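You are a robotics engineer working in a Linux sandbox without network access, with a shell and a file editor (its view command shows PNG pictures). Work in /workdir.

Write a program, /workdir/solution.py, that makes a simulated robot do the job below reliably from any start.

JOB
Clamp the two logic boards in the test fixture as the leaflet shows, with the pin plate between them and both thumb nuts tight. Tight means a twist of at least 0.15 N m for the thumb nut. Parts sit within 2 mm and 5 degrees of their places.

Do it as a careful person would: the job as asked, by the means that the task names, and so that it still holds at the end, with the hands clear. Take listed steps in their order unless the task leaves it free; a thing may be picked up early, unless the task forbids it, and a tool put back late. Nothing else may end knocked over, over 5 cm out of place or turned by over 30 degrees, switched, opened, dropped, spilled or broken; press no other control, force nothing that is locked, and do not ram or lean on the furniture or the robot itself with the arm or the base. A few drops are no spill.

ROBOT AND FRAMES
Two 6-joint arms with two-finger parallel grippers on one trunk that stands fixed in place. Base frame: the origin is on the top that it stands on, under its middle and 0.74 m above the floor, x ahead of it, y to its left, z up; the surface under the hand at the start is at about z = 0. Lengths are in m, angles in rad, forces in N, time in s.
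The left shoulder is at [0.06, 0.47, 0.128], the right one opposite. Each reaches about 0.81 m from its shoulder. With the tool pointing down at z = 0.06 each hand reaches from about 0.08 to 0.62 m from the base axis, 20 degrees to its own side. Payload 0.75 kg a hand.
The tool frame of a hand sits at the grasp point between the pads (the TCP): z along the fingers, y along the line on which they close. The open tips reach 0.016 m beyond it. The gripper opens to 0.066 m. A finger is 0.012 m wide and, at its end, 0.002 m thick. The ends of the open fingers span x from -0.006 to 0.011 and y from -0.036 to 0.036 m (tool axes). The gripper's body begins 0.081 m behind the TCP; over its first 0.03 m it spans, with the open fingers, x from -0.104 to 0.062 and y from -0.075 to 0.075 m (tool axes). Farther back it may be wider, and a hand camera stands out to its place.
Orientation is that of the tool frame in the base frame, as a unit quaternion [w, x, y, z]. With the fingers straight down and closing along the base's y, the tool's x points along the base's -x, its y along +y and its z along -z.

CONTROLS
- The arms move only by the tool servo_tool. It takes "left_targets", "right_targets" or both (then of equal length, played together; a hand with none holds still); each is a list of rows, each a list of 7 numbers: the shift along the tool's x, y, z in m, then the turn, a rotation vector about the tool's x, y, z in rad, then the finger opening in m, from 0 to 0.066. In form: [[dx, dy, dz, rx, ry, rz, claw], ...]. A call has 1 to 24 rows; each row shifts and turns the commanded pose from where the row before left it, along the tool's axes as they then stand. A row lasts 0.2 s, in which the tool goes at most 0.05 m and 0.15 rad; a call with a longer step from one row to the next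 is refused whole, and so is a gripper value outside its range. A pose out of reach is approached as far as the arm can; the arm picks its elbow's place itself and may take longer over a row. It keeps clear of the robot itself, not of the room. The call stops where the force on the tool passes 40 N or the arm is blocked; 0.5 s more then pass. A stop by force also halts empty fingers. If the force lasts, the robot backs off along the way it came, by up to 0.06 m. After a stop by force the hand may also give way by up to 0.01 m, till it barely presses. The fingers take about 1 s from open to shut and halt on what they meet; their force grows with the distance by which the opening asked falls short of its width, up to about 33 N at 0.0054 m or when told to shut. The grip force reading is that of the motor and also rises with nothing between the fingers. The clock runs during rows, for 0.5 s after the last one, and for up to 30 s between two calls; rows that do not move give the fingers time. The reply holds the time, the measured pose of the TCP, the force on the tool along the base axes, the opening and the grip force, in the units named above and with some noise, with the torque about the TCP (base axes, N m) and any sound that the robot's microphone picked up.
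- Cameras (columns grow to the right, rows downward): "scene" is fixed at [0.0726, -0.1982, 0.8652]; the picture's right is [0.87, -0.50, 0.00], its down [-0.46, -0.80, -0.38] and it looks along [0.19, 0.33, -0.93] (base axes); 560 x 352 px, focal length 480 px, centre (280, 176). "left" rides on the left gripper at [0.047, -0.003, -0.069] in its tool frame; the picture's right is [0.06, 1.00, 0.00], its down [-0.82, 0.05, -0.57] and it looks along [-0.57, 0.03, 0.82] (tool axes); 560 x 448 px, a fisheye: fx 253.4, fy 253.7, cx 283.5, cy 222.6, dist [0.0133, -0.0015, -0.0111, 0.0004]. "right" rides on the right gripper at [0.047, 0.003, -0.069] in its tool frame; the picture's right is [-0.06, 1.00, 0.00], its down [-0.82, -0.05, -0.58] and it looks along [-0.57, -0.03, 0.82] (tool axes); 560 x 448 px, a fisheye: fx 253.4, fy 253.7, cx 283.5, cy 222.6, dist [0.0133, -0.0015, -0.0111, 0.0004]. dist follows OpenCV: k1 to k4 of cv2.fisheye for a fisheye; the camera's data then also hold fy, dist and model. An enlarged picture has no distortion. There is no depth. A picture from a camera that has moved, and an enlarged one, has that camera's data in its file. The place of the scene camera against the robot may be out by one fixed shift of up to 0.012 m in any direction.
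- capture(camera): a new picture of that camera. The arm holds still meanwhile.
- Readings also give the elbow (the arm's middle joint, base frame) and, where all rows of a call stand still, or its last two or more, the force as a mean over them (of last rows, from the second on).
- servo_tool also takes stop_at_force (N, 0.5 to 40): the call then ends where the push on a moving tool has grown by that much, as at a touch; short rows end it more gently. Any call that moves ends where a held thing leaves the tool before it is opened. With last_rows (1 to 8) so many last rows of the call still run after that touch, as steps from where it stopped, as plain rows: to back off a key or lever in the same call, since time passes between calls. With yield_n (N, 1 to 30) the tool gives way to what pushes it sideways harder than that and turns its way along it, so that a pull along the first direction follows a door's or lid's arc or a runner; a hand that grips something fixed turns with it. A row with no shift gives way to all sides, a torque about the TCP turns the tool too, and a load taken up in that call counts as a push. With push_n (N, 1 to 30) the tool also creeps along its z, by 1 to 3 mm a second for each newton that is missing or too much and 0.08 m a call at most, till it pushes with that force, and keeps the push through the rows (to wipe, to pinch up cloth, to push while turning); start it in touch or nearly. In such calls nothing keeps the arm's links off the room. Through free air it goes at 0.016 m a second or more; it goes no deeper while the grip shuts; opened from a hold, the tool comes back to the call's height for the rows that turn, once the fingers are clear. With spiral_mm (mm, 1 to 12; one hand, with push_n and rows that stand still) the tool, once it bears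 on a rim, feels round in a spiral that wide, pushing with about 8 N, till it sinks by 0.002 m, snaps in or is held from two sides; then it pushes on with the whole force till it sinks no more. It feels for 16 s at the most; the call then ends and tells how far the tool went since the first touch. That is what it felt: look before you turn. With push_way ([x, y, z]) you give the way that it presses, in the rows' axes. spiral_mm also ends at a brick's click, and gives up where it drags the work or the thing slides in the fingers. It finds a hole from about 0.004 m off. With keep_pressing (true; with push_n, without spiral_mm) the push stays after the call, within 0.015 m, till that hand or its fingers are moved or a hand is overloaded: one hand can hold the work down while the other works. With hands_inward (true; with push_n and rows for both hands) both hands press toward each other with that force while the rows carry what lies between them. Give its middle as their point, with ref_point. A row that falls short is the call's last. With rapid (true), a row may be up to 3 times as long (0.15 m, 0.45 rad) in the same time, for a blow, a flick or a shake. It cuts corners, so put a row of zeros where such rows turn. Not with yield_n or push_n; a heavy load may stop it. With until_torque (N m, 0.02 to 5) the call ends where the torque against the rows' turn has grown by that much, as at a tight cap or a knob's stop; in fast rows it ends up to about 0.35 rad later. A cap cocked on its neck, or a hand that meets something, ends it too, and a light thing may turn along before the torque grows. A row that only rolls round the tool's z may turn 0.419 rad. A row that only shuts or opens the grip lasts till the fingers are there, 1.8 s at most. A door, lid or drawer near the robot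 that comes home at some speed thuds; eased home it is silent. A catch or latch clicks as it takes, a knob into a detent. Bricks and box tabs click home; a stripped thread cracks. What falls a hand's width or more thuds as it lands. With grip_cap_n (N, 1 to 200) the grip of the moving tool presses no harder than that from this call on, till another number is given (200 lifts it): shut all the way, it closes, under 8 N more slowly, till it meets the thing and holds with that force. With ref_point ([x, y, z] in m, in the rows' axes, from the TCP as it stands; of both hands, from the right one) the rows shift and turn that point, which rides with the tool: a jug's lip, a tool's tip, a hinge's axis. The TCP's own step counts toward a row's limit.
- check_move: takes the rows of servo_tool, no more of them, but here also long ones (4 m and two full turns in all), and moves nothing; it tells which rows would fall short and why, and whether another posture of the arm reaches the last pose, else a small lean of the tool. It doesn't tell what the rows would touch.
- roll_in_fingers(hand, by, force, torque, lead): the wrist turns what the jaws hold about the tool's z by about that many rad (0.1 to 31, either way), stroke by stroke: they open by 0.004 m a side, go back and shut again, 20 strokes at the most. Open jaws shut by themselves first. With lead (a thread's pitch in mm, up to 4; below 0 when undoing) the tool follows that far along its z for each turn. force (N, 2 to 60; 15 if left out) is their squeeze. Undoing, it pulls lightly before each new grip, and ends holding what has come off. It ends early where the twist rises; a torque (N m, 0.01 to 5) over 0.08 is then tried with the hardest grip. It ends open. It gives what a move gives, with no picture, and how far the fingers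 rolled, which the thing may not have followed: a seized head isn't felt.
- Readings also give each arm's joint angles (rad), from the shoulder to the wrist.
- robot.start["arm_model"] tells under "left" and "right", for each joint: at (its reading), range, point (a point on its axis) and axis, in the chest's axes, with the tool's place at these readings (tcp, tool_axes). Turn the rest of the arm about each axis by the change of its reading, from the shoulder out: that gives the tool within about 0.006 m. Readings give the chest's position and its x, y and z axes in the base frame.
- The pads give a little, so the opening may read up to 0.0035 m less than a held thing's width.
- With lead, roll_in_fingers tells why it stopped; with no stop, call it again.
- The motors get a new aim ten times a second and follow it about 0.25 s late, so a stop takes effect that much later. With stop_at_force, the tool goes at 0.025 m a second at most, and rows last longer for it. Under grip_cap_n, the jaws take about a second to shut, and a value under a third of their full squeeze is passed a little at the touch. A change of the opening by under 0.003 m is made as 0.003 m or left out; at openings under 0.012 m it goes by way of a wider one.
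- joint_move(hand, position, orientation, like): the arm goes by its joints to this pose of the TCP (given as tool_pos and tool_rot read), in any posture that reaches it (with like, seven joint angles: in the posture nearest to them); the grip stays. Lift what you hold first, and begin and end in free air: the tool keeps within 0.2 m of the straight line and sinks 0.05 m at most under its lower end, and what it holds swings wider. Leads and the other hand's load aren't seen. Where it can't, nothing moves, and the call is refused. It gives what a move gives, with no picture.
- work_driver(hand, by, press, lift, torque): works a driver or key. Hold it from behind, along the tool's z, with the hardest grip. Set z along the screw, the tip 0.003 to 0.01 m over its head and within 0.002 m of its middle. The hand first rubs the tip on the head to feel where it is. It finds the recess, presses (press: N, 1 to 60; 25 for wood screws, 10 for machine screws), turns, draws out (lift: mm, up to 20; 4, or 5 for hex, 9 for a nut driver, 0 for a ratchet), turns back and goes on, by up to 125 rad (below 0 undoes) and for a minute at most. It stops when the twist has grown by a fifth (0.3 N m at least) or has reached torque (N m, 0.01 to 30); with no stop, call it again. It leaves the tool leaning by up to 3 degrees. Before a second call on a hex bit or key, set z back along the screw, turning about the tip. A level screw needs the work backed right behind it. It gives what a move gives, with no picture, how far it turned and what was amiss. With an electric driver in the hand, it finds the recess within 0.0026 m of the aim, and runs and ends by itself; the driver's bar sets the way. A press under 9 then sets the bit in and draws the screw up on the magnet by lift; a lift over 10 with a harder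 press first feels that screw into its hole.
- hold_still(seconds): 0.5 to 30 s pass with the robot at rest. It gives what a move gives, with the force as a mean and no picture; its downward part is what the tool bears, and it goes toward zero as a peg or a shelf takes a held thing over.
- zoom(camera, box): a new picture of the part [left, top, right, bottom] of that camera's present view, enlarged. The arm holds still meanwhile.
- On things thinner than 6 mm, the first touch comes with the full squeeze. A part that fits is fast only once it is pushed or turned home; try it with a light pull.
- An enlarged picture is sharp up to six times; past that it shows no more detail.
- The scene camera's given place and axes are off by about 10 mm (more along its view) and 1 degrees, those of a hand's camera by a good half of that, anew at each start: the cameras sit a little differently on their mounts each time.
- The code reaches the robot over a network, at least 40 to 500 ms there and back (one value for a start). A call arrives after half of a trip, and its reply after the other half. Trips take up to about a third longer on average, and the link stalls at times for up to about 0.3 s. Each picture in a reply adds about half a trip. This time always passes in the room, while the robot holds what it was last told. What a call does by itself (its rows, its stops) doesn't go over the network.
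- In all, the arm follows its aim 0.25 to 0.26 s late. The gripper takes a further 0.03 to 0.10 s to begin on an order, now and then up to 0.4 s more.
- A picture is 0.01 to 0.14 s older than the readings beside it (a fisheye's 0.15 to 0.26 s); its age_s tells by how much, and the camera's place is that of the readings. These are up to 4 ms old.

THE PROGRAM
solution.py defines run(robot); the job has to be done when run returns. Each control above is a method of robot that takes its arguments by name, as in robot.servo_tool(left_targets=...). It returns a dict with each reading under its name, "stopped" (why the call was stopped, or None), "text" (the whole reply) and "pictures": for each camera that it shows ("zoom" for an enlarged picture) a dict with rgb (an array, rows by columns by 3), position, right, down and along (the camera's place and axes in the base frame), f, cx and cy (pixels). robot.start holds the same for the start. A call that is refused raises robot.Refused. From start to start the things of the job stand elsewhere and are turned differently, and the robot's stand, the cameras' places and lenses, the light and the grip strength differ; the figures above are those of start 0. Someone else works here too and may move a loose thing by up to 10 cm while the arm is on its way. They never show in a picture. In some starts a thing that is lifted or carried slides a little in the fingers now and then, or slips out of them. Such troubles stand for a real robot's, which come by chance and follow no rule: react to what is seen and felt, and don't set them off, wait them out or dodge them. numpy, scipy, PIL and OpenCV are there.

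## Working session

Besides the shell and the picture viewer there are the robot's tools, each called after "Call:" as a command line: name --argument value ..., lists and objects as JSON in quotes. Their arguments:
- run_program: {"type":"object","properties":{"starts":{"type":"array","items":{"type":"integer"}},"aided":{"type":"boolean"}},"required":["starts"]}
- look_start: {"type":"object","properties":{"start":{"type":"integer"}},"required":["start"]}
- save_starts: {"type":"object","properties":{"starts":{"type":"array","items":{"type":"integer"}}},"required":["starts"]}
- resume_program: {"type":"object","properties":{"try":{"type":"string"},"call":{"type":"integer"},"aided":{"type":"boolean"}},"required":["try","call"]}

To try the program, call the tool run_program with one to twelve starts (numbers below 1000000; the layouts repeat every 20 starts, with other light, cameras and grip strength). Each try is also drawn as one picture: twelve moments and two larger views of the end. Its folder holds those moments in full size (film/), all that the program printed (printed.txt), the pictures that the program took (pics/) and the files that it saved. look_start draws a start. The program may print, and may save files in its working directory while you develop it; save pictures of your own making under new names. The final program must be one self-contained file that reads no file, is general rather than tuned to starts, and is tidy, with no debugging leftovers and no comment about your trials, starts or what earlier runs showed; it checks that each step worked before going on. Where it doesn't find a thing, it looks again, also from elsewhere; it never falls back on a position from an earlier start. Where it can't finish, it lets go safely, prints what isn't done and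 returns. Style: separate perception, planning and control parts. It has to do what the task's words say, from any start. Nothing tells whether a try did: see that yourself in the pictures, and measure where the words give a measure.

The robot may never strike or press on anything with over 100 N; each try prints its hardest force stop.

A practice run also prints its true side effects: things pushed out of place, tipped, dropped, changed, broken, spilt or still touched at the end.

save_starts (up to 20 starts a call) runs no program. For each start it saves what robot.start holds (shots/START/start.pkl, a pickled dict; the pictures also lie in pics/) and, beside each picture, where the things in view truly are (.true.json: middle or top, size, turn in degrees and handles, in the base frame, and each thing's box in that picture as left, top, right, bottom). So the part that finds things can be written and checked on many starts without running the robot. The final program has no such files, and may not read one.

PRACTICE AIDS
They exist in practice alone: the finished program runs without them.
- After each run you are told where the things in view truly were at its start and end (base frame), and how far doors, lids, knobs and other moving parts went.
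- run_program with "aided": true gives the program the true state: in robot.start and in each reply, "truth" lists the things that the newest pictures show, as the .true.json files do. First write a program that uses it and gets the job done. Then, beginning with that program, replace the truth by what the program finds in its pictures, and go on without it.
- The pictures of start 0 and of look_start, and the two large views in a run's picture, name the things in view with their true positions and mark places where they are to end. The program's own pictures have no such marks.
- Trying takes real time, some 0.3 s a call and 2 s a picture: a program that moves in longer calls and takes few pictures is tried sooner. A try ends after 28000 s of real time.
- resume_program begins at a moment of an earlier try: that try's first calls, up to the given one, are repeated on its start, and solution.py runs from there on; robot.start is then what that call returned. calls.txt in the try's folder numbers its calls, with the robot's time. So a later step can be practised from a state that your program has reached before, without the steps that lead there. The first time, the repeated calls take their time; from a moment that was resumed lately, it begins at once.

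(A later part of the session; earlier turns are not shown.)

View /workdir/pics/a.png

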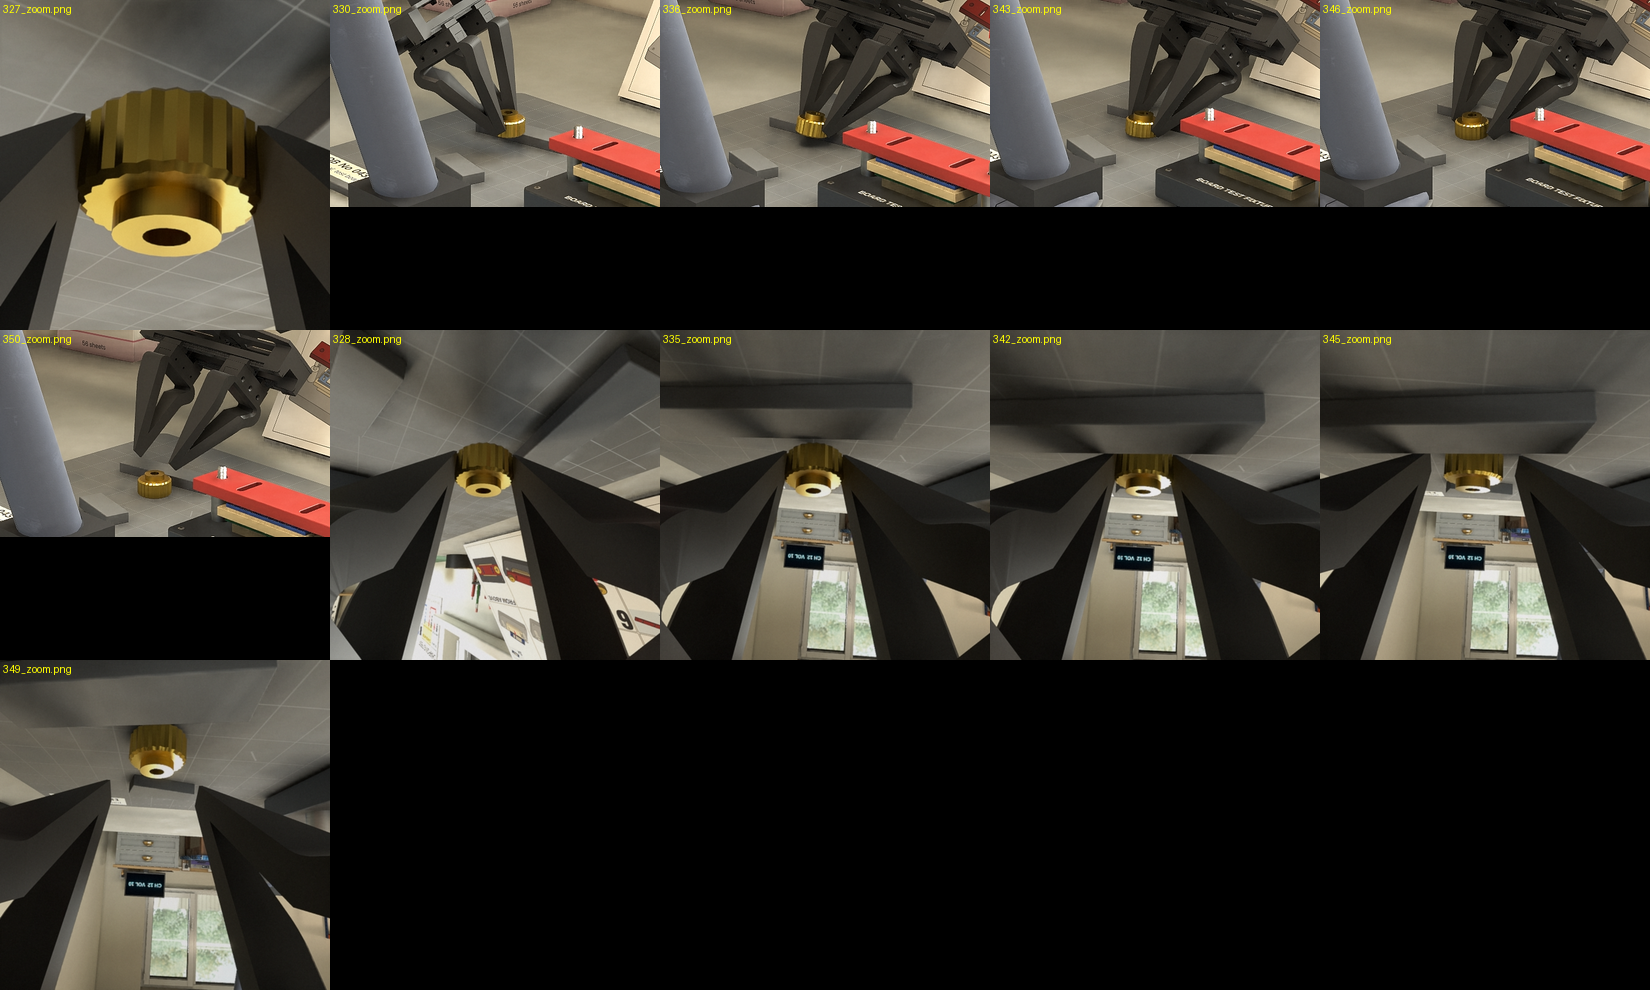

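```bash
cd /workdir; ls; wc -l src/*.py; cat src/00_head.py; cat src/20_planning.py
```

```text
dev
pics
runs
shots
solution.py
solution_034.py
solution_043.py
solution_045.py
src
src_034
src_040
src_043
src_045
src_050
start0
   89 src/00_head.py
  624 src/10_perception.py
  405 src/20_planning.py
  243 src/30_control.py
  180 src/35_bench.py
  306 src/40_job.py
 1847 total
"""Clamps two logic boards and the pin plate in the test fixture and tightens both thumb nuts.

The file has six parts: geometry, perception, planning, control, the bench and the job itself.
Poses are 4 x 4 matrices. A thing's own frame lies in the middle of its underside, x along
its length (ports at -x) and z up. Lengths are in m unless multiplied by MM.
"""
from dataclasses import dataclass, replace
from itertools import product

import cv2
import numpy as np
from scipy.spatial.transform import Rotation

MM = 1e-3
DEG = np.pi / 180


# ======================================================================================
# Geometry
# ======================================================================================

def rotation(vector):
    return Rotation.from_rotvec(vector).as_matrix()


def rotation_vector(matrix):
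    return Rotation.from_matrix(matrix).as_rotvec()


def pose(turn=np.eye(3), place=(0, 0, 0)):
    result = np.eye(4)
    result[:3, :3], result[:3, 3] = turn, place
    return result


def flat(x=0.0, y=0.0, z=0.0, yaw=0.0):
    """A level pose."""
    return pose(rotation([0, 0, yaw]), (x, y, z))


def inverse(frame):
    return pose(frame[:3, :3].T, -frame[:3, :3].T @ frame[:3, 3])


def transform(frame, points):
    return np.asarray(points) @ frame[:3, :3].T + frame[:3, 3]


def nudge(step):
    """The pose made of a shift and a rotation vector."""
    return pose(rotation(step[3:]), step[:3])


def difference(start, end):
    """The shift and rotation vector that lead from one pose to another, in the first one's axes."""
    change = inverse(start) @ end
    return np.r_[change[:3, 3], rotation_vector(change[:3, :3])]


def yaw_of(frame):
    return np.arctan2(frame[1, 0], frame[0, 0])


def tilt_of(frame):
    return np.arccos(np.clip(frame[2, 2], -1, 1))


def levelled(frame):
    return flat(*frame[:3, 3], yaw_of(frame))


def raised(frame, height):
    return flat(z=height) @ frame


def tilted(frame, degrees, pivot):
    """A pose turned about its own x and y, round a point on its z."""
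    return frame @ flat(z=pivot) @ pose(rotation(np.r_[degrees, 0] * DEG)) @ flat(z=-pivot)


def apart(one, other):
    """The level distance between two poses."""
    return np.linalg.norm(one[:2, 3] - other[:2, 3])


def wrap(angle, period=2 * np.pi):
    return (angle + period / 2) % period - period / 2


# ======================================================================================
# Planning: kinematics, paths and grips
# ======================================================================================

class Trouble(Exception):
    """A step did not work out."""


class FixtureLost(Trouble):
    """The fixture is not where it was."""


def gap(start, end):
    """The shift and rotation vector that lead from one pose to another, in the base's axes."""
    return np.r_[end[:3, 3] - start[:3, 3], rotation_vector(end[:3, :3] @ start[:3, :3].T)]


def bearing(start, end):
    return np.arctan2(end[1] - start[1], end[0] - start[0])


class Chain:
    """An arm's kinematics, from the model in robot.start."""

    def __init__(self, start, side):
        model = start['arm_model'][side]
        self.used = [i for i, axis in enumerate(model['axis']) if any(axis)]
        chest = pose(Rotation.from_matrix(np.transpose(start['chest axes'])).as_matrix(), start['chest position'])
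        self.points = transform(chest, np.array(model['point'])[self.used])
        self.axes = np.array(model['axis'])[self.used] @ chest[:3, :3].T
        self.axes /= np.linalg.norm(self.axes, axis=1)[:, None]
        self.home = np.array(model['at'])[self.used]
        self.limits = np.array(model['range'])[self.used]
        self.tool = chest @ pose(Rotation.from_matrix(np.transpose(model['tool_axes'])).as_matrix(), model['tcp'])
        self.shoulder = self.points[1]

    def forward(self, joints):
        """The tool's pose and its Jacobian (base axes)."""
        frame, points, axes = np.eye(4), [], []
        turns = Rotation.from_rotvec(self.axes * (joints - self.home)[:, None]).as_matrix()
        for turn, point, axis in zip(turns, self.points, self.axes):
            points.append(transform(frame, point))
            axes.append(frame[:3, :3] @ axis)
            frame = frame @ pose(turn, point - turn @ point)
        frame = frame @ self.tool
        return frame, np.hstack([np.cross(axes, frame[:3, 3] - np.array(points)), axes]).T

    def follow(self, target, joints):
        """The joint angles near the given ones that reach a pose, or None."""
        for _ in range(30):
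            frame, jacobian = self.forward(joints)
            error = gap(frame, target)
            if np.abs(error).max() < 1e-5:
                return joints
            step = np.linalg.solve(jacobian.T @ jacobian + 1e-6 * np.eye(6), jacobian.T @ error)
            joints = joints + step * min(1, 0.4 / np.abs(step).max())
        return None

    def solve(self, target, margin=0.03):
        """The elbow-up joint angles that reach a pose and keep this far from their limits, or None."""
        seed = self.home.copy()
        swing = bearing(self.shoulder, target[:3, 3]) - bearing(self.shoulder, self.tool[:3, 3])
        seed[0] += wrap(swing) * self.axes[0, 2]
        seed[5] += wrap(yaw_of(target) - yaw_of(self.tool) - swing) * self.axes[5, 2]
        joints = self.follow(target, seed)
        if joints is None:
            return None
        joints[5] = wrap(joints[5])
        inside = (joints > self.limits[:, 0] + margin) & (joints < self.limits[:, 1] - margin)
        return joints if inside.all() else None

    def within_reach(self, target):
        """A pose, drawn in a little toward the shoulder if it lies too far out."""
        inward = (self.shoulder - target[:3, 3]) * (1, 1, 0)
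        nearer = (pose(place=share * inward) @ target for share in (0, 0.02, 0.05, 0.1))
        return next((frame for frame in nearer if self.solve(frame) is not None), target)

    def path(self, joints, target, stride):
        """Joint angles, row by row, that take the tool along a straight line and ease in and out."""
        end = self.solve(target)
        if end is None:
            raise Trouble('a pose is out of reach')
        start = self.forward(joints)[0]
        shift = target[:3, 3] - start[:3, 3]
        turn = max(np.abs(end - joints).max(), abs(end[0] - joints[0]) + abs(end[5] - joints[5]))
        count = int(max(np.linalg.norm(shift) / stride, turn / 0.085)) + 1
        steps = []
        for time in np.arange(1, count + 1) / count:
            share = time * time * (3 - 2 * time)
            between = joints + share * (end - joints)
            steps.append(self.follow(pose(self.forward(between)[0][:3, :3], start[:3, 3] + share * shift), between))
            if steps[-1] is None:
                raise Trouble('a path leaves the reach of the arm')
        return steps

    def yaw_for_roll(self, place, roll):
        """The yaw that the tool has, pointing down at a place, with the wrist rolled this far."""
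        return bearing(self.shoulder, place) + np.pi - roll


POINTING_DOWN = pose(np.diag([1.0, -1.0, -1.0]))
TRAVEL_HEIGHT = 95 * MM     # of the TCP over the fixture's foot
STROKE = 2.6                # the wrist turns a nut from -STROKE to STROKE
MOST_LEAN = 20 * DEG        # of the gripper over the bench, so that its body clears the studs
FIXTURE_SIZE = (132 * MM, 80 * MM)
GRIPPER_BODY = [(x, y, -81 * MM) for x in (-104 * MM, 62 * MM) for y in (-75 * MM, 75 * MM)]
TRUNK_ROOM = 30 * MM        # round the base's axis
WORK_DEPTH = 0.14           # ahead of the fixture; beyond it stands the leaflet
# The studs and pins, each as a point on its axis and its radius.
UPRIGHTS = np.array([(x, 0, 42, 7) for x in (-STUD_X, STUD_X)] + [(x, y, 42, 2) for x, y in PINS]) * MM


def grip_pose(part, yaw, pitch=0.0):
    """The tool's pose in the frame of a part that it holds. A round part lies on the wrist's axis."""
    tip = (TIP_MIDDLE if part.turns else 0, 0, TIP_REACH)
    return (flat(z=part.grip_height, yaw=yaw) @ POINTING_DOWN
            @ pose(rotation([0, pitch, 0])) @ pose(place=np.negative(tip)))


def gripped_as(part, frame):
    """The pose that the grip assumes for a part: its own, or if it leans too far, one round its lower edge."""
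    axis = np.cross(frame[:3, 2], (0, 0, 1))
    turn = rotation(axis / (np.linalg.norm(axis) + 1e-9) * max(tilt_of(frame) - MOST_LEAN, 0)) @ frame[:3, :3]
    depth = part.size[2] / 2 + part.size[1] / 2 * abs(turn[:, 2] @ frame[:3, 1])
    return pose(turn, middle_of(part, frame)) @ flat(z=-depth)


def clear_opening(part):
    """The opening with which the fingers pass on both sides of a part."""
    return part.size[1] + 12 * MM


def strain(hand, tools):
    """How awkward these tool poses are for an arm; infinite if one is out of reach."""
    total = 0.0
    for tool in tools:
        joints = hand.chain.solve(hand.as_read(tool), margin=0.12)
        if joints is None:
            return np.inf
        total += 0.1 / joints[2] + 0.02 * joints[5] ** 2
    return total / len(tools)


def room_at(points, fixture, things):
    """How far the nearest of these points is, sideways, from the fixture and from other things."""
    outlines = [(FIXTURE_SIZE, fixture)] + [(thing.part.size[:2], thing.frame) for thing in things]
    return min((np.abs(transform(inverse(frame), points)[:, :2]) - np.divide(size, 2)).max(1).min()
               for size, frame in outlines)


def room_at_uprights(tool, opening, fixture):
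    """How far the fingers stay from the fixture's studs and pins, sideways."""
    x, y, _ = transform(inverse(tool) @ fixture, UPRIGHTS[:, :3]).T
    beside = np.maximum(np.abs(x - 2 * MM) - 11 * MM, np.abs(np.abs(y) - opening / 2 - 3 * MM) - 8 * MM)
    return (beside - UPRIGHTS[:, 3]).min()


def into_trunk(tool):
    """How far the gripper's body reaches into the room that the trunk needs."""
    low, high = np.min(GRIPPER_BODY, 0), np.max(GRIPPER_BODY, 0)
    axis = transform(inverse(tool), (0, 0, transform(tool, (0, 0, low[2]))[2]))
    return max(TRUNK_ROOM - np.maximum(low - axis, axis - high)[:2].max(), 0)


def crowding(tool, opening, fixture, things):
    """How near the fingers come to other things and the gripper to the trunk, and how far it leaves the work area."""
    fingers = transform(tool, [(x, side * (opening / 2 + out), TIP_REACH) for side in (-1, 1)
                               for x, out in ((-7 * MM, 3 * MM), (12 * MM, 8 * MM))])
    overhang = np.linalg.norm(transform(tool, GRIPPER_BODY)[:, :2] - fixture[:2, 3], axis=1).max() - 0.18
    return (np.clip(1 - room_at(fingers, fixture, things) / (10 * MM), 0, 2) + 3 * max(overhang, 0)
            + np.clip(1 - room_at_uprights(tool, opening, fixture) / (3 * MM), 0, 4) + into_trunk(tool) / (10 * MM))


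@dataclass
class Plan:
    hand: object
    thing: Thing
    grip: np.ndarray        # the tool in the part's frame
    goal: np.ndarray        # the part's place in the fixture's frame, at height 0

    def repeats(self, other):
        """Whether both plans bring the same hand to the fixture in the same way."""
        return self.hand is other.hand and np.allclose(self.goal @ self.grip, other.goal @ other.grip, atol=0.03)

    def lookout(self):
        """The tool's pose, high over the part, from which it is looked at before the grip."""
        over = levelled(self.thing.frame) @ self.grip
        return raised(over, max(self.hand.ground + TRAVEL_HEIGHT - over[2, 3], 40 * MM))

    def from_goal(self, frame):
        """A pose of the hand's map, in the frame of the goal."""
        return inverse(self.hand.fixture @ self.goal) @ frame

    def swing(self):
        """How far a flat part has to be turned on its way to the goal."""
        return abs(yaw_of(self.from_goal(self.thing.frame))) * bool(self.thing.part.turns)


def ways_to_place(hand, part, places):
    """The grips and goals among which a hand can choose, each with its cost."""
    for place in places:
        if part.turns:
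            for aside, pitch, yaw, turn in product((0, -20, 20), (0, -8, 8, -16, 16), (0, np.pi), range(part.turns)):
                grip = flat(x=aside * MM) @ grip_pose(part, yaw, pitch * DEG)
                yield grip, place @ flat(yaw=turn * np.pi), abs(pitch * DEG) + abs(aside) / 40
        else:
            at_stud = hand.chain.yaw_for_roll((hand.fixture @ place)[:3, 3], -STROKE) - yaw_of(hand.fixture)
            for yaw in np.arange(0, 360, 30) * DEG:
                yield grip_pose(part, yaw), place @ flat(yaw=at_stud - yaw), 0.0


def is_threaded(part, relative):
    """Whether a pose, given in the frame of the part's goal, is on the pins or studs."""
    return (np.hypot(*relative[:2, 3]) < 10 * MM and tilt_of(relative) < 15 * DEG
            and part.seat - 8 * MM < relative[2, 3] < part.guide_top + 8 * MM)


def choose_plan(hands, choices, places, things, failed):
    """The easiest way to bring one of these things to one of these places. One that is there goes first."""
    best, least = None, np.inf
    for hand, thing in product(hands, choices):
        part, others = thing.part, [other for other in things if other is not thing]
        start = gripped_as(part, thing.frame)
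        for grip, goal, cost in ways_to_roll(hand, thing, others) if part.fallen else ways_to_place(hand, part, places):
            plan = Plan(hand, thing, grip, goal)
            cost += 0.15 * plan.swing() + 0.06 * sum(map(plan.repeats, failed)) ** 2
            if not is_threaded(part, plan.from_goal(thing.frame)):
                cost += 10 + crowding(start @ grip, clear_opening(part), hand.fixture, others)
            if cost < least:
                tools = [start @ grip, hand.fixture @ raised(goal, part.seat) @ grip]
                tools += [raised(tool, hand.ground + TRAVEL_HEIGHT - tool[2, 3]) for tool in tools]
                cost += strain(hand, tools) if np.isfinite(strain(hand, [plan.lookout()])) else np.inf
            if cost < least:
                best, least = plan, cost
    if best is None:
        raise Trouble(f'neither hand can bring the {choices[0].part.name} to its place')
    return best


def release_pose(plan, held, place):
    """The tool's pose, turned as for the planned grip, that brings the middle of a held part to a place."""
    part, tool = plan.thing.part, place @ plan.grip
    return pose(place=middle_of(part, place) - middle_of(part, tool @ held)) @ tool


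def misplacement(part, relative):
    """How far the worse end of a part lies from its goal, sideways."""
    ends = np.array([(side * 0.4 * part.size[0] * bool(part.turns), 0, 0) for side in (-1, 1)])
    turn = wrap(yaw_of(relative), 2 * np.pi / max(part.turns, 1))
    return np.linalg.norm(transform(flat(*relative[:2, 3], 0, turn), ends) - ends, axis=1).max()


def is_seated(part, relative):
    """Whether a pose, given in the frame of the part's goal, is the part's seat."""
    return (misplacement(part, relative) < 1.8 * MM and abs(relative[2, 3] - part.seat) < 2 * MM
            and tilt_of(relative) < 3.5 * DEG)


# --------------------------------------------------------------------------------------
# Freeing a fallen part that the fingers cannot get round
# --------------------------------------------------------------------------------------

def nearest_wall(point, fixture):
    """The foot of the fixture's side next to a point (x along it, y outward), and half its length."""
    walls = [(fixture @ flat(yaw=k * np.pi / 2) @ flat(y=FIXTURE_SIZE[1 - k % 2] / 2), FIXTURE_SIZE[k % 2] / 2)
             for k in range(4)]
    return max(walls, key=lambda wall: transform(inverse(wall[0]), point)[1])


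def propped_at(patch, fixture):
    """The rough pose of a flat part that leans on the fixture, if a patch lies along its side, else None."""
    wall, half = nearest_wall(patch[:3, 3], fixture)
    relative = inverse(wall) @ patch
    x, y, _ = relative[:3, 3]
    if abs(x) < half + 10 * MM and -8 * MM < y < 14 * MM and abs(relative[0, 0]) > 0.95:
        return tilted(wall @ flat(x, 5 * MM, 13 * MM), (-55, 0), 0)
    return None


def is_propped(thing, fixture):
    """Whether a flat part stands on its long edge and leans on the fixture."""
    relative = inverse(nearest_wall(thing.frame[:3, 3], fixture)[0]) @ thing.frame
    return (thing.part.turns > 0 and relative[1, 2] > np.sin(28 * DEG) and abs(relative[0, 0]) > 0.9
            and -8 * MM < relative[1, 3] < 20 * MM and relative[2, 3] < DECK + 2 * MM)


@dataclass
class Shove:
    """A way to move a part with the fingers' ends."""
    tool: np.ndarray        # the pose in which they are set down
    opening: float
    way: np.ndarray         # the level direction in which they then go
    length: float
    cost: float             # mostly the room that is missing, in m

    def likeness(self, other):
        return max(self.way @ other.way, 0) * (apart(self.tool, other.tool) < 15 * MM)

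    def into_trunk(self):
        return max(into_trunk(pose(place=far * self.way) @ self.tool) for far in np.linspace(0, self.length, 4))


def tips_at(point, like):
    """The tool's pose with the fingers' ends at a point, turned like another."""
    return pose(like[:3, :3], point) @ pose(place=(-TIP_MIDDLE, 0, -TIP_REACH))


def shortfall(frame, xs, ys, wanted, fixture, things):
    """How much of the wanted room is missing at a grid of points in a frame."""
    return max(wanted - room_at(transform(frame, list(product(xs, ys, [0]))), fixture, things), 0)


def pushes(plan, *surroundings):
    """Pushes against an end of a part, till its sides have passed what stands next to them."""
    (length, width, _), fixture = plan.thing.part.size, plan.hand.fixture
    grip, inner = levelled(plan.thing.frame) @ plan.grip, (-width / 4, width / 4)
    beside = [side * (width / 2 + out * MM) for side in (-1, 1) for out in (4, 12)]
    for turn, veer, far in product((0, np.pi), np.array([0, -10, 10]) * DEG, np.arange(15, 70, 10) * MM):
        ahead = flat(*plan.thing.frame[:2, 3], plan.hand.ground, yaw_of(grip) + turn)
        start, way = ahead @ flat(x=-length / 2 - 13 * MM, yaw=veer), np.linspace(0, far, 6)
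        landing = shortfall(start, (-7 * MM, 9 * MM), inner, 2 * MM, *surroundings)
        fingers = shortfall(start, way + 15 * MM, [0], 25 * MM, *surroundings)
        front = shortfall(ahead, way + length / 2, inner, 2 * MM, *surroundings)
        sides = shortfall(ahead, (far - 8 * MM, far + 8 * MM), beside, 8 * MM, *surroundings)
        outward = apart(ahead @ flat(x=far), fixture) - apart(ahead, fixture)
        cost = 3 * landing + 0.2 * fingers + front + sides + 0.05 * far + 0.02 * outward
        yield Shove(tips_at(start[:3, 3], grip), 12 * MM, start[:3, 0], far + 11 * MM, cost)


def drags(plan, *surroundings):
    """Drags with the fingers on a part's top. They go any way, but the fingers may slide."""
    part, frame, far = plan.thing.part, plan.thing.frame, 25 * MM
    tool = tips_at(transform(frame, (0, 0, part.size[2])), levelled(frame) @ plan.grip)
    points = transform(frame, np.vstack([hull(part) * (share, 1, 0) for share in (0, 0.3, 0.6, 1)]))
    for way in circle(0, 0, 0, 1)[:, 0]:
        yield Shove(tool, 0.0, way, far, 10 * MM + 0.3 * (far - room_at(points + far * way, *surroundings)))


def slides(plan, *surroundings):
    """Pushes along the fixture's foot that take a propped part past the corner, where it falls flat."""
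    part, frame = plan.thing.part, plan.thing.frame
    wall, half = nearest_wall(frame[:3, 3], plan.hand.fixture)
    middle, end = (inverse(wall) @ frame)[0, 3], part.size[0] / 2
    for sign, past in product((-1, 1), (15 * MM, 30 * MM, end + 5 * MM)):
        start, far = middle - sign * (end + 18 * MM), half + past - sign * middle
        landing = shortfall(wall, [start], [12 * MM], 8 * MM, *surroundings)
        front = shortfall(wall, middle + sign * (end + np.linspace(0, far, 8)), [12 * MM], 8 * MM, *surroundings)
        cost = 3 * landing + front + 0.1 * far - 0.2 * past
        for stance, beside in ((gripped_as(part, frame), 4 * MM), (levelled(frame), 11 * MM)):
            tool = tips_at(transform(wall, (start, beside, 0)), stance @ plan.grip)
            yield Shove(tool, 0.0, sign * wall[:3, 0], far + 16 * MM, cost + 2 * beside)


def choose_shove(plan, things, earlier):
    """The shove that frees a part best. One that was tried where the part still lies counts less."""
    hand, thing = plan.hand, plan.thing
    if is_propped(thing, hand.fixture):
        kinds = [slides]
    else:
        kinds = [pushes, drags] if middle_of(thing.part, thing.frame)[2] < hand.ground + 14 * MM else [drags]
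    return min((shove for kind in kinds for shove in kind(plan, hand.fixture, things)),
               key=lambda shove: shove.cost + 2 * shove.into_trunk() + 10 * MM * sum(map(shove.likeness, earlier)))


# --------------------------------------------------------------------------------------
# Rolling a fallen nut back onto its collar, a quarter turn at a time
# --------------------------------------------------------------------------------------

GRIP_PITCH, RELEASE_PITCH = 30 * DEG, -45 * DEG     # as far as the gripper's body lets it lean over the bench
FIXTURE_TOPS = np.vstack([rectangle(-66, 66, 40, 20, 5), rectangle(-65, 65, 19, 50, 5)]
                         + [circle(x, 0, 66, 13) for x in (-STUD_X, STUD_X)])[:, 0] * MM


def cramping(tool, fixture):
    """How far a leaning gripper, open round a nut, reaches into the room of the fixture, the leaflet or the trunk."""
    x, y, z = transform(inverse(tool) @ fixture, FIXTURE_TOPS).T
    behind = TIP_REACH - z
    front, back, side = (np.interp(behind / MM, (0, 86, 90), sizes) * MM
                         for sizes in ((10, 30, 70), (2, 40, 112), (22, 70, 83)))
    into_fixture = np.min([front - x, back + x, side - np.abs(y), behind], 0).max()
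    into_leaflet = ((transform(tool, GRIPPER_BODY) - fixture[:3, 3]) @ (1, 0, -0.5)).max() - WORK_DEPTH
    return max(into_fixture, into_leaflet, into_trunk(tool))


def clearing(hand, things):
    """A free place beside the fixture, in its frame, at which the gripper can lean both ways."""
    def cost(place):
        frame = hand.fixture @ place
        tools = [frame @ grip_pose(NUT_ON_EDGE, 0, pitch) for pitch in (GRIP_PITCH, RELEASE_PITCH)]
        lacks = [shortfall(frame, [0], [0], 35 * MM, hand.fixture, things)]
        lacks += [cramping(tool, hand.fixture) for tool in tools]
        return sum(lacks) / (10 * MM) + strain(hand, tools + [raised(tool, TRAVEL_HEIGHT) for tool in tools])

    side = np.sign(transform(inverse(hand.fixture), hand.chain.shoulder)[0])
    places = product((150, 170, 190), range(-30, 71, 20), range(0, 360, 45))
    return min((flat(side * x * MM, y * MM, 0, yaw * DEG) for x, y, yaw in places), key=cost)


def ways_to_roll(hand, nut, things):
    """Like ways_to_place. Where there is no room for a whole roll, the nut is just carried to the clearing."""
    release = clearing(hand, things) @ grip_pose(nut.part, 0, RELEASE_PITCH)
    yaws = [np.pi] if nut.part is NUT_ON_EDGE else np.arange(0, 360, 30) * DEG
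    for yaw, less in product(yaws, np.array([0, 10, 20, 30, 50, 65]) * DEG):
        grip = grip_pose(nut.part, yaw, GRIP_PITCH - less)
        yield grip, release @ inverse(grip), less + cramping(nut.frame @ grip, hand.fixture) / (2 * MM)
```

```bash
cd /workdir; cat src/40_job.py
```

```text
# ======================================================================================
# The job
# ======================================================================================

ATTEMPTS = 12
TOUCH = 3.0             # N
PITCH = 1.0 * MM
THREAD_START = STUD_TOP - 3.3 * MM
RUN_DOWN_TWIST = 0.10   # N m; a nut that resists this much has met the bar
TIGHT_TWIST = 0.15      # N m
AIMED_TWIST = 0.23      # N m


class Job:
    def __init__(self, robot):
        self.hands = [Hand(robot, side) for side in ('right', 'left')]
        self.bench = Bench(self.hands)
        self.tried = []         # the plans that were begun for the present step
        self.shoves = []        # the ways in which its part was moved to make room
        self.home = None        # where the part of this step last lay level
        self.held = None        # its pose in the tool's frame while it is carried
        self.to_do = [GREEN, PLATE, BLUE, BAR, NUT, NUT]

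    def run(self):
        try:
            for hand in self.hands:
                hand.jump(hand.own_side(*PARKING))
            for hand in self.hands:
                self.bench.survey(hand)
            while self.to_do:
                self.persist(self.to_do[0])
                self.to_do.pop(0)
        except Trouble as trouble:
            print(f'Gave up: {trouble}. Not done:', ', '.join(part.name for part in self.to_do))
        else:
            print('Done: the boards are clamped and both thumb nuts are tight.')
        self.clear_hands()

    def persist(self, part):
        """Does one step of the leaflet, starting it afresh whenever something goes wrong."""
        self.tried, self.shoves, self.home, fixture_lost = [], [], None, False
        for _ in range(ATTEMPTS):
            try:
                self.let_go()
                if fixture_lost:
                    self.bench.search_fixture(self.bench.active)
                    fixture_lost = False
                return self.mount_part(part) if part.turns else self.mount_nut()
            except Trouble as trouble:
                print(f'{part.name}: {trouble}')
                fixture_lost |= isinstance(trouble, FixtureLost)
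        raise Trouble(f'the {part.name} would not go on')

    def clear_hands(self):
        for step in (self.let_go, lambda: self.bench.use(None)):
            try:
                step()
            except Trouble as trouble:
                print(f'While clearing the hands: {trouble}')

    def let_go(self):
        """Puts down what is carried, frees the fingers and lifts the hand clear."""
        hand = self.bench.active
        if hand is None:
            return
        if self.held is not None and self.grips(hand, self.tried[-1].thing.part):
            self.put_down(self.tried[-1])
        self.held = None
        if hand.opening == 0 and hand.width > 2 * MM:
            hand.set_opening(min(hand.width + 10 * MM, FULL_OPENING))
        hand.rise()

    # ----------------------------------------------------------------------------------
    # Taking and placing
    # ----------------------------------------------------------------------------------

    @staticmethod
    def grips(hand, part):
        return hand.opening == 0 and 0.8 * part.size[1] < hand.width < part.size[1] + 2 * MM

    def close_on(self, hand, part):
        hand.set_opening(0)
        if not self.grips(hand, part):
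            raise Trouble('the fingers did not close on it')

    @staticmethod
    def reach(hand, tool, sideways, upward):
        hand.settle(tool, sideways, upward)
        if hand.blocked:
            raise Trouble('something is in the way')

    def approach(self, part, places):
        """Brings a hand over a loose part, and gives a plan that suits how the part lies now."""
        for leeway in np.array([5, 10, 20, 20, 20, 20, 20]) * MM:
            self.bench.search(part)
            plan = choose_plan(self.hands, self.bench.lying(part), places, self.bench.obstacles(), self.tried)
            hand, expected = plan.hand, plan.thing
            self.bench.use(hand)
            hand.opening = FULL_OPENING
            hand.travel(plan.lookout())
            plan.thing = self.bench.identify(hand, part, expected.frame)
            self.bench.loose.remove(expected)
            if plan.thing is not None:
                self.bench.loose.append(plan.thing)
                if plan.thing.lies_like(expected, leeway):
                    self.tried.append(plan)
                    return plan
        raise Trouble('it does not stay where it was seen')

    def take(self, plan):
        """Grips a loose part, lifts it a little and measures how it lies in the fingers."""
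        hand, thing, part = plan.hand, plan.thing, plan.thing.part
        self.bench.loose.remove(thing)
        if is_propped(thing, hand.fixture):
            self.make_room(plan)
            raise Trouble('it was leaning on the fixture')
        hand.opening = clear_opening(part)
        base, middle = gripped_as(part, thing.frame), middle_of(part, thing.frame)
        highest = STUD_TOP if room_at([middle], hand.fixture, []) < 18 * MM else DECK
        hover = max(middle[2] + part.size[2] / 2 + 8 * MM, hand.ground + highest + 4 * MM)
        self.reach(hand, base @ flat(z=hover - base[2, 3] - part.grip_height) @ plan.grip, 2 * MM, 3 * MM)
        thing.frame = self.bench.follow(hand, part, thing.frame)
        self.bench.note_pad(thing)
        lies_level = tilt_of(thing.frame) < 6 * DEG and thing.frame[2, 3] < hand.ground + 14 * MM
        if self.home is None or lies_level or part.fallen:
            self.home = levelled(thing.frame)
        if not self.straddle(plan):
            self.make_room(plan)
            raise Trouble('there was no room for the fingers')
        self.close_on(hand, part)
        self.held = inverse(hand.tool) @ thing.frame
        self.held[1, 3] -= middle_of(part, self.held)[1]
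        hand.lift(15 * MM)
        self.held = inverse(hand.tool) @ self.bench.follow(hand, part, hand.tool @ self.held)
        if tilt_of(plan.grip @ self.held) > 8 * DEG or (plan.grip @ self.held)[2, 3] < -8 * MM:
            raise Trouble('it sits badly in the fingers')

    @staticmethod
    def straddle(plan):
        """Lowers the fingers beside a part, closer to it if they meet something. Tells whether they got there."""
        hand, part = plan.hand, plan.thing.part
        base = gripped_as(part, plan.thing.frame)
        tool = base @ plan.grip
        beside = tool @ flat(z=min(part.grip_height - 2 * MM, 0))
        if hand.lower(beside @ flat(z=-3 * MM)):
            hand.settle(beside, (1.2 if part.turns else 0.7) * MM, 1.2 * MM)
            if not hand.blocked and hand.lower(tool):
                return True
        hand.set_opening(part.size[1] + 3 * MM)
        hand.lower(tool)
        return transform(inverse(base) @ hand.tool, (0, 0, TIP_REACH))[2] < 0.6 * part.size[2]

    def make_room(self, plan):
        """Shoves a part away from what keeps the fingers from it."""
        hand, shove = plan.hand, choose_shove(plan, self.bench.obstacles(), self.shoves)
        self.shoves.append(shove)
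        hand.rise()
        hand.set_opening(shove.opening)
        hand.travel(raised(shove.tool, DECK + 4 * MM))
        hand.lower(raised(shove.tool, -6 * MM))
        hand.wipe(shove.length * shove.way, TOUCH)
        hand.lift(25 * MM)

    def put_down(self, plan):
        """Sets the carried part down where it last lay level, or else where it was taken."""
        hand, thing, part = plan.hand, plan.thing, plan.thing.part
        place = facing(part, self.home, thing.frame)
        if np.isinf(strain(hand, [release_pose(plan, self.held, raised(place, rise)) for rise in (0, TRAVEL_HEIGHT)])):
            place = levelled(thing.frame)
        tool = release_pose(plan, self.held, place)
        overhang = place[2, 3] - transform(tool @ self.held, hull(part))[:, 2].min()
        hand.travel(tool @ flat(z=-overhang - 7 * MM))
        hand.lower(tool)
        self.bench.loose.append(Thing(part, place))

    def thread_on(self, plan, lowest):
        """Brings the carried part over its pins or studs and down them, to about this height."""
        hand, part = plan.hand, plan.thing.part

        def tool_at(height, aside=0.0):
            return hand.fixture @ flat(y=aside, z=height) @ plan.goal @ inverse(self.held)

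        # From straight above, the bar would hide the fixture.
        hand.travel(tool_at(part.guide_top + (16 if part.turns else 30) * MM, 20 * MM * (part is BAR)))
        for _ in range(30):
            if not self.grips(hand, part):
                raise Trouble('it slipped out of the fingers')
            frame = self.bench.sight(hand, part, hand.tool @ self.held)
            self.held = inverse(hand.tool) @ frame
            relative = plan.from_goal(frame)
            height, off = relative[2, 3], misplacement(part, relative)
            floor = max(lowest, part.ledge + 1.5 * MM + TIP_REACH - (tool_at(0)[2, 3] - hand.ground))
            if height < floor + 1.2 * MM and off < 1.5 * MM:
                self.held = None
                return frame
            if hand.pressing > TOUCH and height < part.guide_top + 3 * MM:
                hand.lift(2.5 * MM)
                hand.settle(tool_at(height + 2.5 * MM), 0.5 * MM, 1.5 * MM, free=height > part.guide_top - 1 * MM)
            elif height > part.guide_top + 8 * MM or (height > part.guide_top and off > 0.9 * MM):
                self.reach(hand, tool_at(part.guide_top + 3.5 * MM), 0.6 * MM, 1.5 * MM)
            else:
                step = height - 5 * MM if height < part.guide_top - 1 * MM else part.guide_top - 3.5 * MM
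                hand.move(tool_at(max(step, floor - 0.5 * MM)), stride=3 * MM, free=False)
        raise Trouble('it does not go down its guides')

    @staticmethod
    def draw_back(hand, part):
        hand.set_opening(clear_opening(part))
        hand.lift(25 * MM)

    def mount_part(self, part):
        plan = self.approach(part, [flat()])
        hand, seat = plan.hand, raised(plan.goal, part.seat)
        if is_seated(part, plan.from_goal(plan.thing.frame)):
            self.bench.loose.remove(plan.thing)
        else:
            self.take(plan)
            self.thread_on(plan, part.seat + 0.5 * MM)
            self.draw_back(hand, part)
            hand.set_opening(FULL_OPENING)
        frame = self.bench.sight(hand, part, hand.fixture @ seat)
        if not is_seated(part, plan.from_goal(frame)):
            self.bench.loose.append(Thing(part, frame))
            raise Trouble('it is not on its seat')
        self.bench.placed.append(Thing(part, seat))

    # ----------------------------------------------------------------------------------
    # The thumb nuts
    # ----------------------------------------------------------------------------------

    def mount_nut(self):
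        """Starts a nut on a free stud, or goes on with one that is started, and screws it tight."""
        studs = [flat(x=side * STUD_X * MM) for side in (-1, 1)]
        free = [stud for stud in studs if not any(apart(stud, thing.frame) < 10 * MM for thing in self.bench.placed)]
        plan = self.approach(NUT, free)
        hand, nut = plan.hand, plan.thing
        if nut.part.fallen:
            self.roll_over(plan)
            raise Trouble('it had fallen over')
        if is_threaded(NUT, plan.from_goal(nut.frame)):
            nut.frame = self.bench.sight(hand, NUT, nut.frame)
            self.regrip(hand, nut)
        else:
            self.take(plan)
            nut.frame = self.thread_on(plan, THREAD_START)
            self.bench.loose.append(nut)
        self.tighten(hand, nut, self.run_down(hand, nut))
        self.bench.loose.remove(nut)
        self.bench.placed.append(Thing(NUT, raised(plan.goal, NUT.seat)))
        self.draw_back(hand, NUT)

    def roll_over(self, plan):
        """Takes a fallen nut with the gripper leaning one way, and sets it down with it leaning the other."""
        self.take(plan)
        hand, tool = plan.hand, plan.hand.fixture @ plan.goal @ plan.grip
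        hand.travel(tool @ flat(z=-25 * MM))
        hand.lower(tool)
        self.held = None
        self.draw_back(hand, NUT)
        self.bench.loose.append(Thing(NUT, flat(*transform(tool, (0, 0, TIP_REACH))[:2], hand.ground)))

    def regrip(self, hand, nut):
        """Opens, turns the wrist back and grips the nut again on the wrist's axis."""
        hand.set_opening(clear_opening(NUT) + 2 * MM)
        hand.roll(-STROKE - hand.wrist)
        nut.frame = self.bench.follow(hand, NUT, levelled(nut.frame))
        self.reach(hand, flat(*nut.frame[:3, 3], yaw_of(hand.tool)) @ grip_pose(NUT, 0), 0.9 * MM, 1.3 * MM)
        self.close_on(hand, NUT)

    def run_down(self, hand, nut):
        """Turns the nut until it meets the bar. Gives the twist that it takes while it runs free."""
        def clearance():
            return nut.frame[2, 3] - hand.ground - NUT.seat

        drags = []
        for _ in range(14):
            step, resists = 0.26 if clearance() < 3 * MM else 1.3, False
            while hand.wrist < STROKE - 0.1 and not resists:
                hand.roll(min(step, STROKE - hand.wrist), PITCH)
                resists = hand.twists_over(RUN_DOWN_TWIST)
                drags.append(min(hand.twist, 0.05))
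            self.regrip(hand, nut)
            if resists and clearance() < 2 * MM:
                return np.median(drags)
        raise Trouble('it does not run down the stud')

    def tighten(self, hand, nut, drag):
        """Turns on in small steps, with a fresh grip whenever the fingers begin to slip."""
        peaks = []
        for _ in range(5):
            start, width, peak = hand.tool, hand.width, 0.0
            for _ in range(14):
                hand.roll(0.05)
                peak = max(peak, hand.twist - drag)
                if peak > AIMED_TWIST or apart(start, hand.tool) > 1.5 * MM or hand.width < width - 1.5 * MM:
                    break
            peaks.append(peak)
            if sum(peak > AIMED_TWIST for peak in peaks) == 2:
                break
            self.regrip(hand, nut)
        if sorted(peaks)[-2] < TIGHT_TWIST + 0.02:
            raise Trouble('it does not come tight')


def run(robot):
    Job(robot).run()
```

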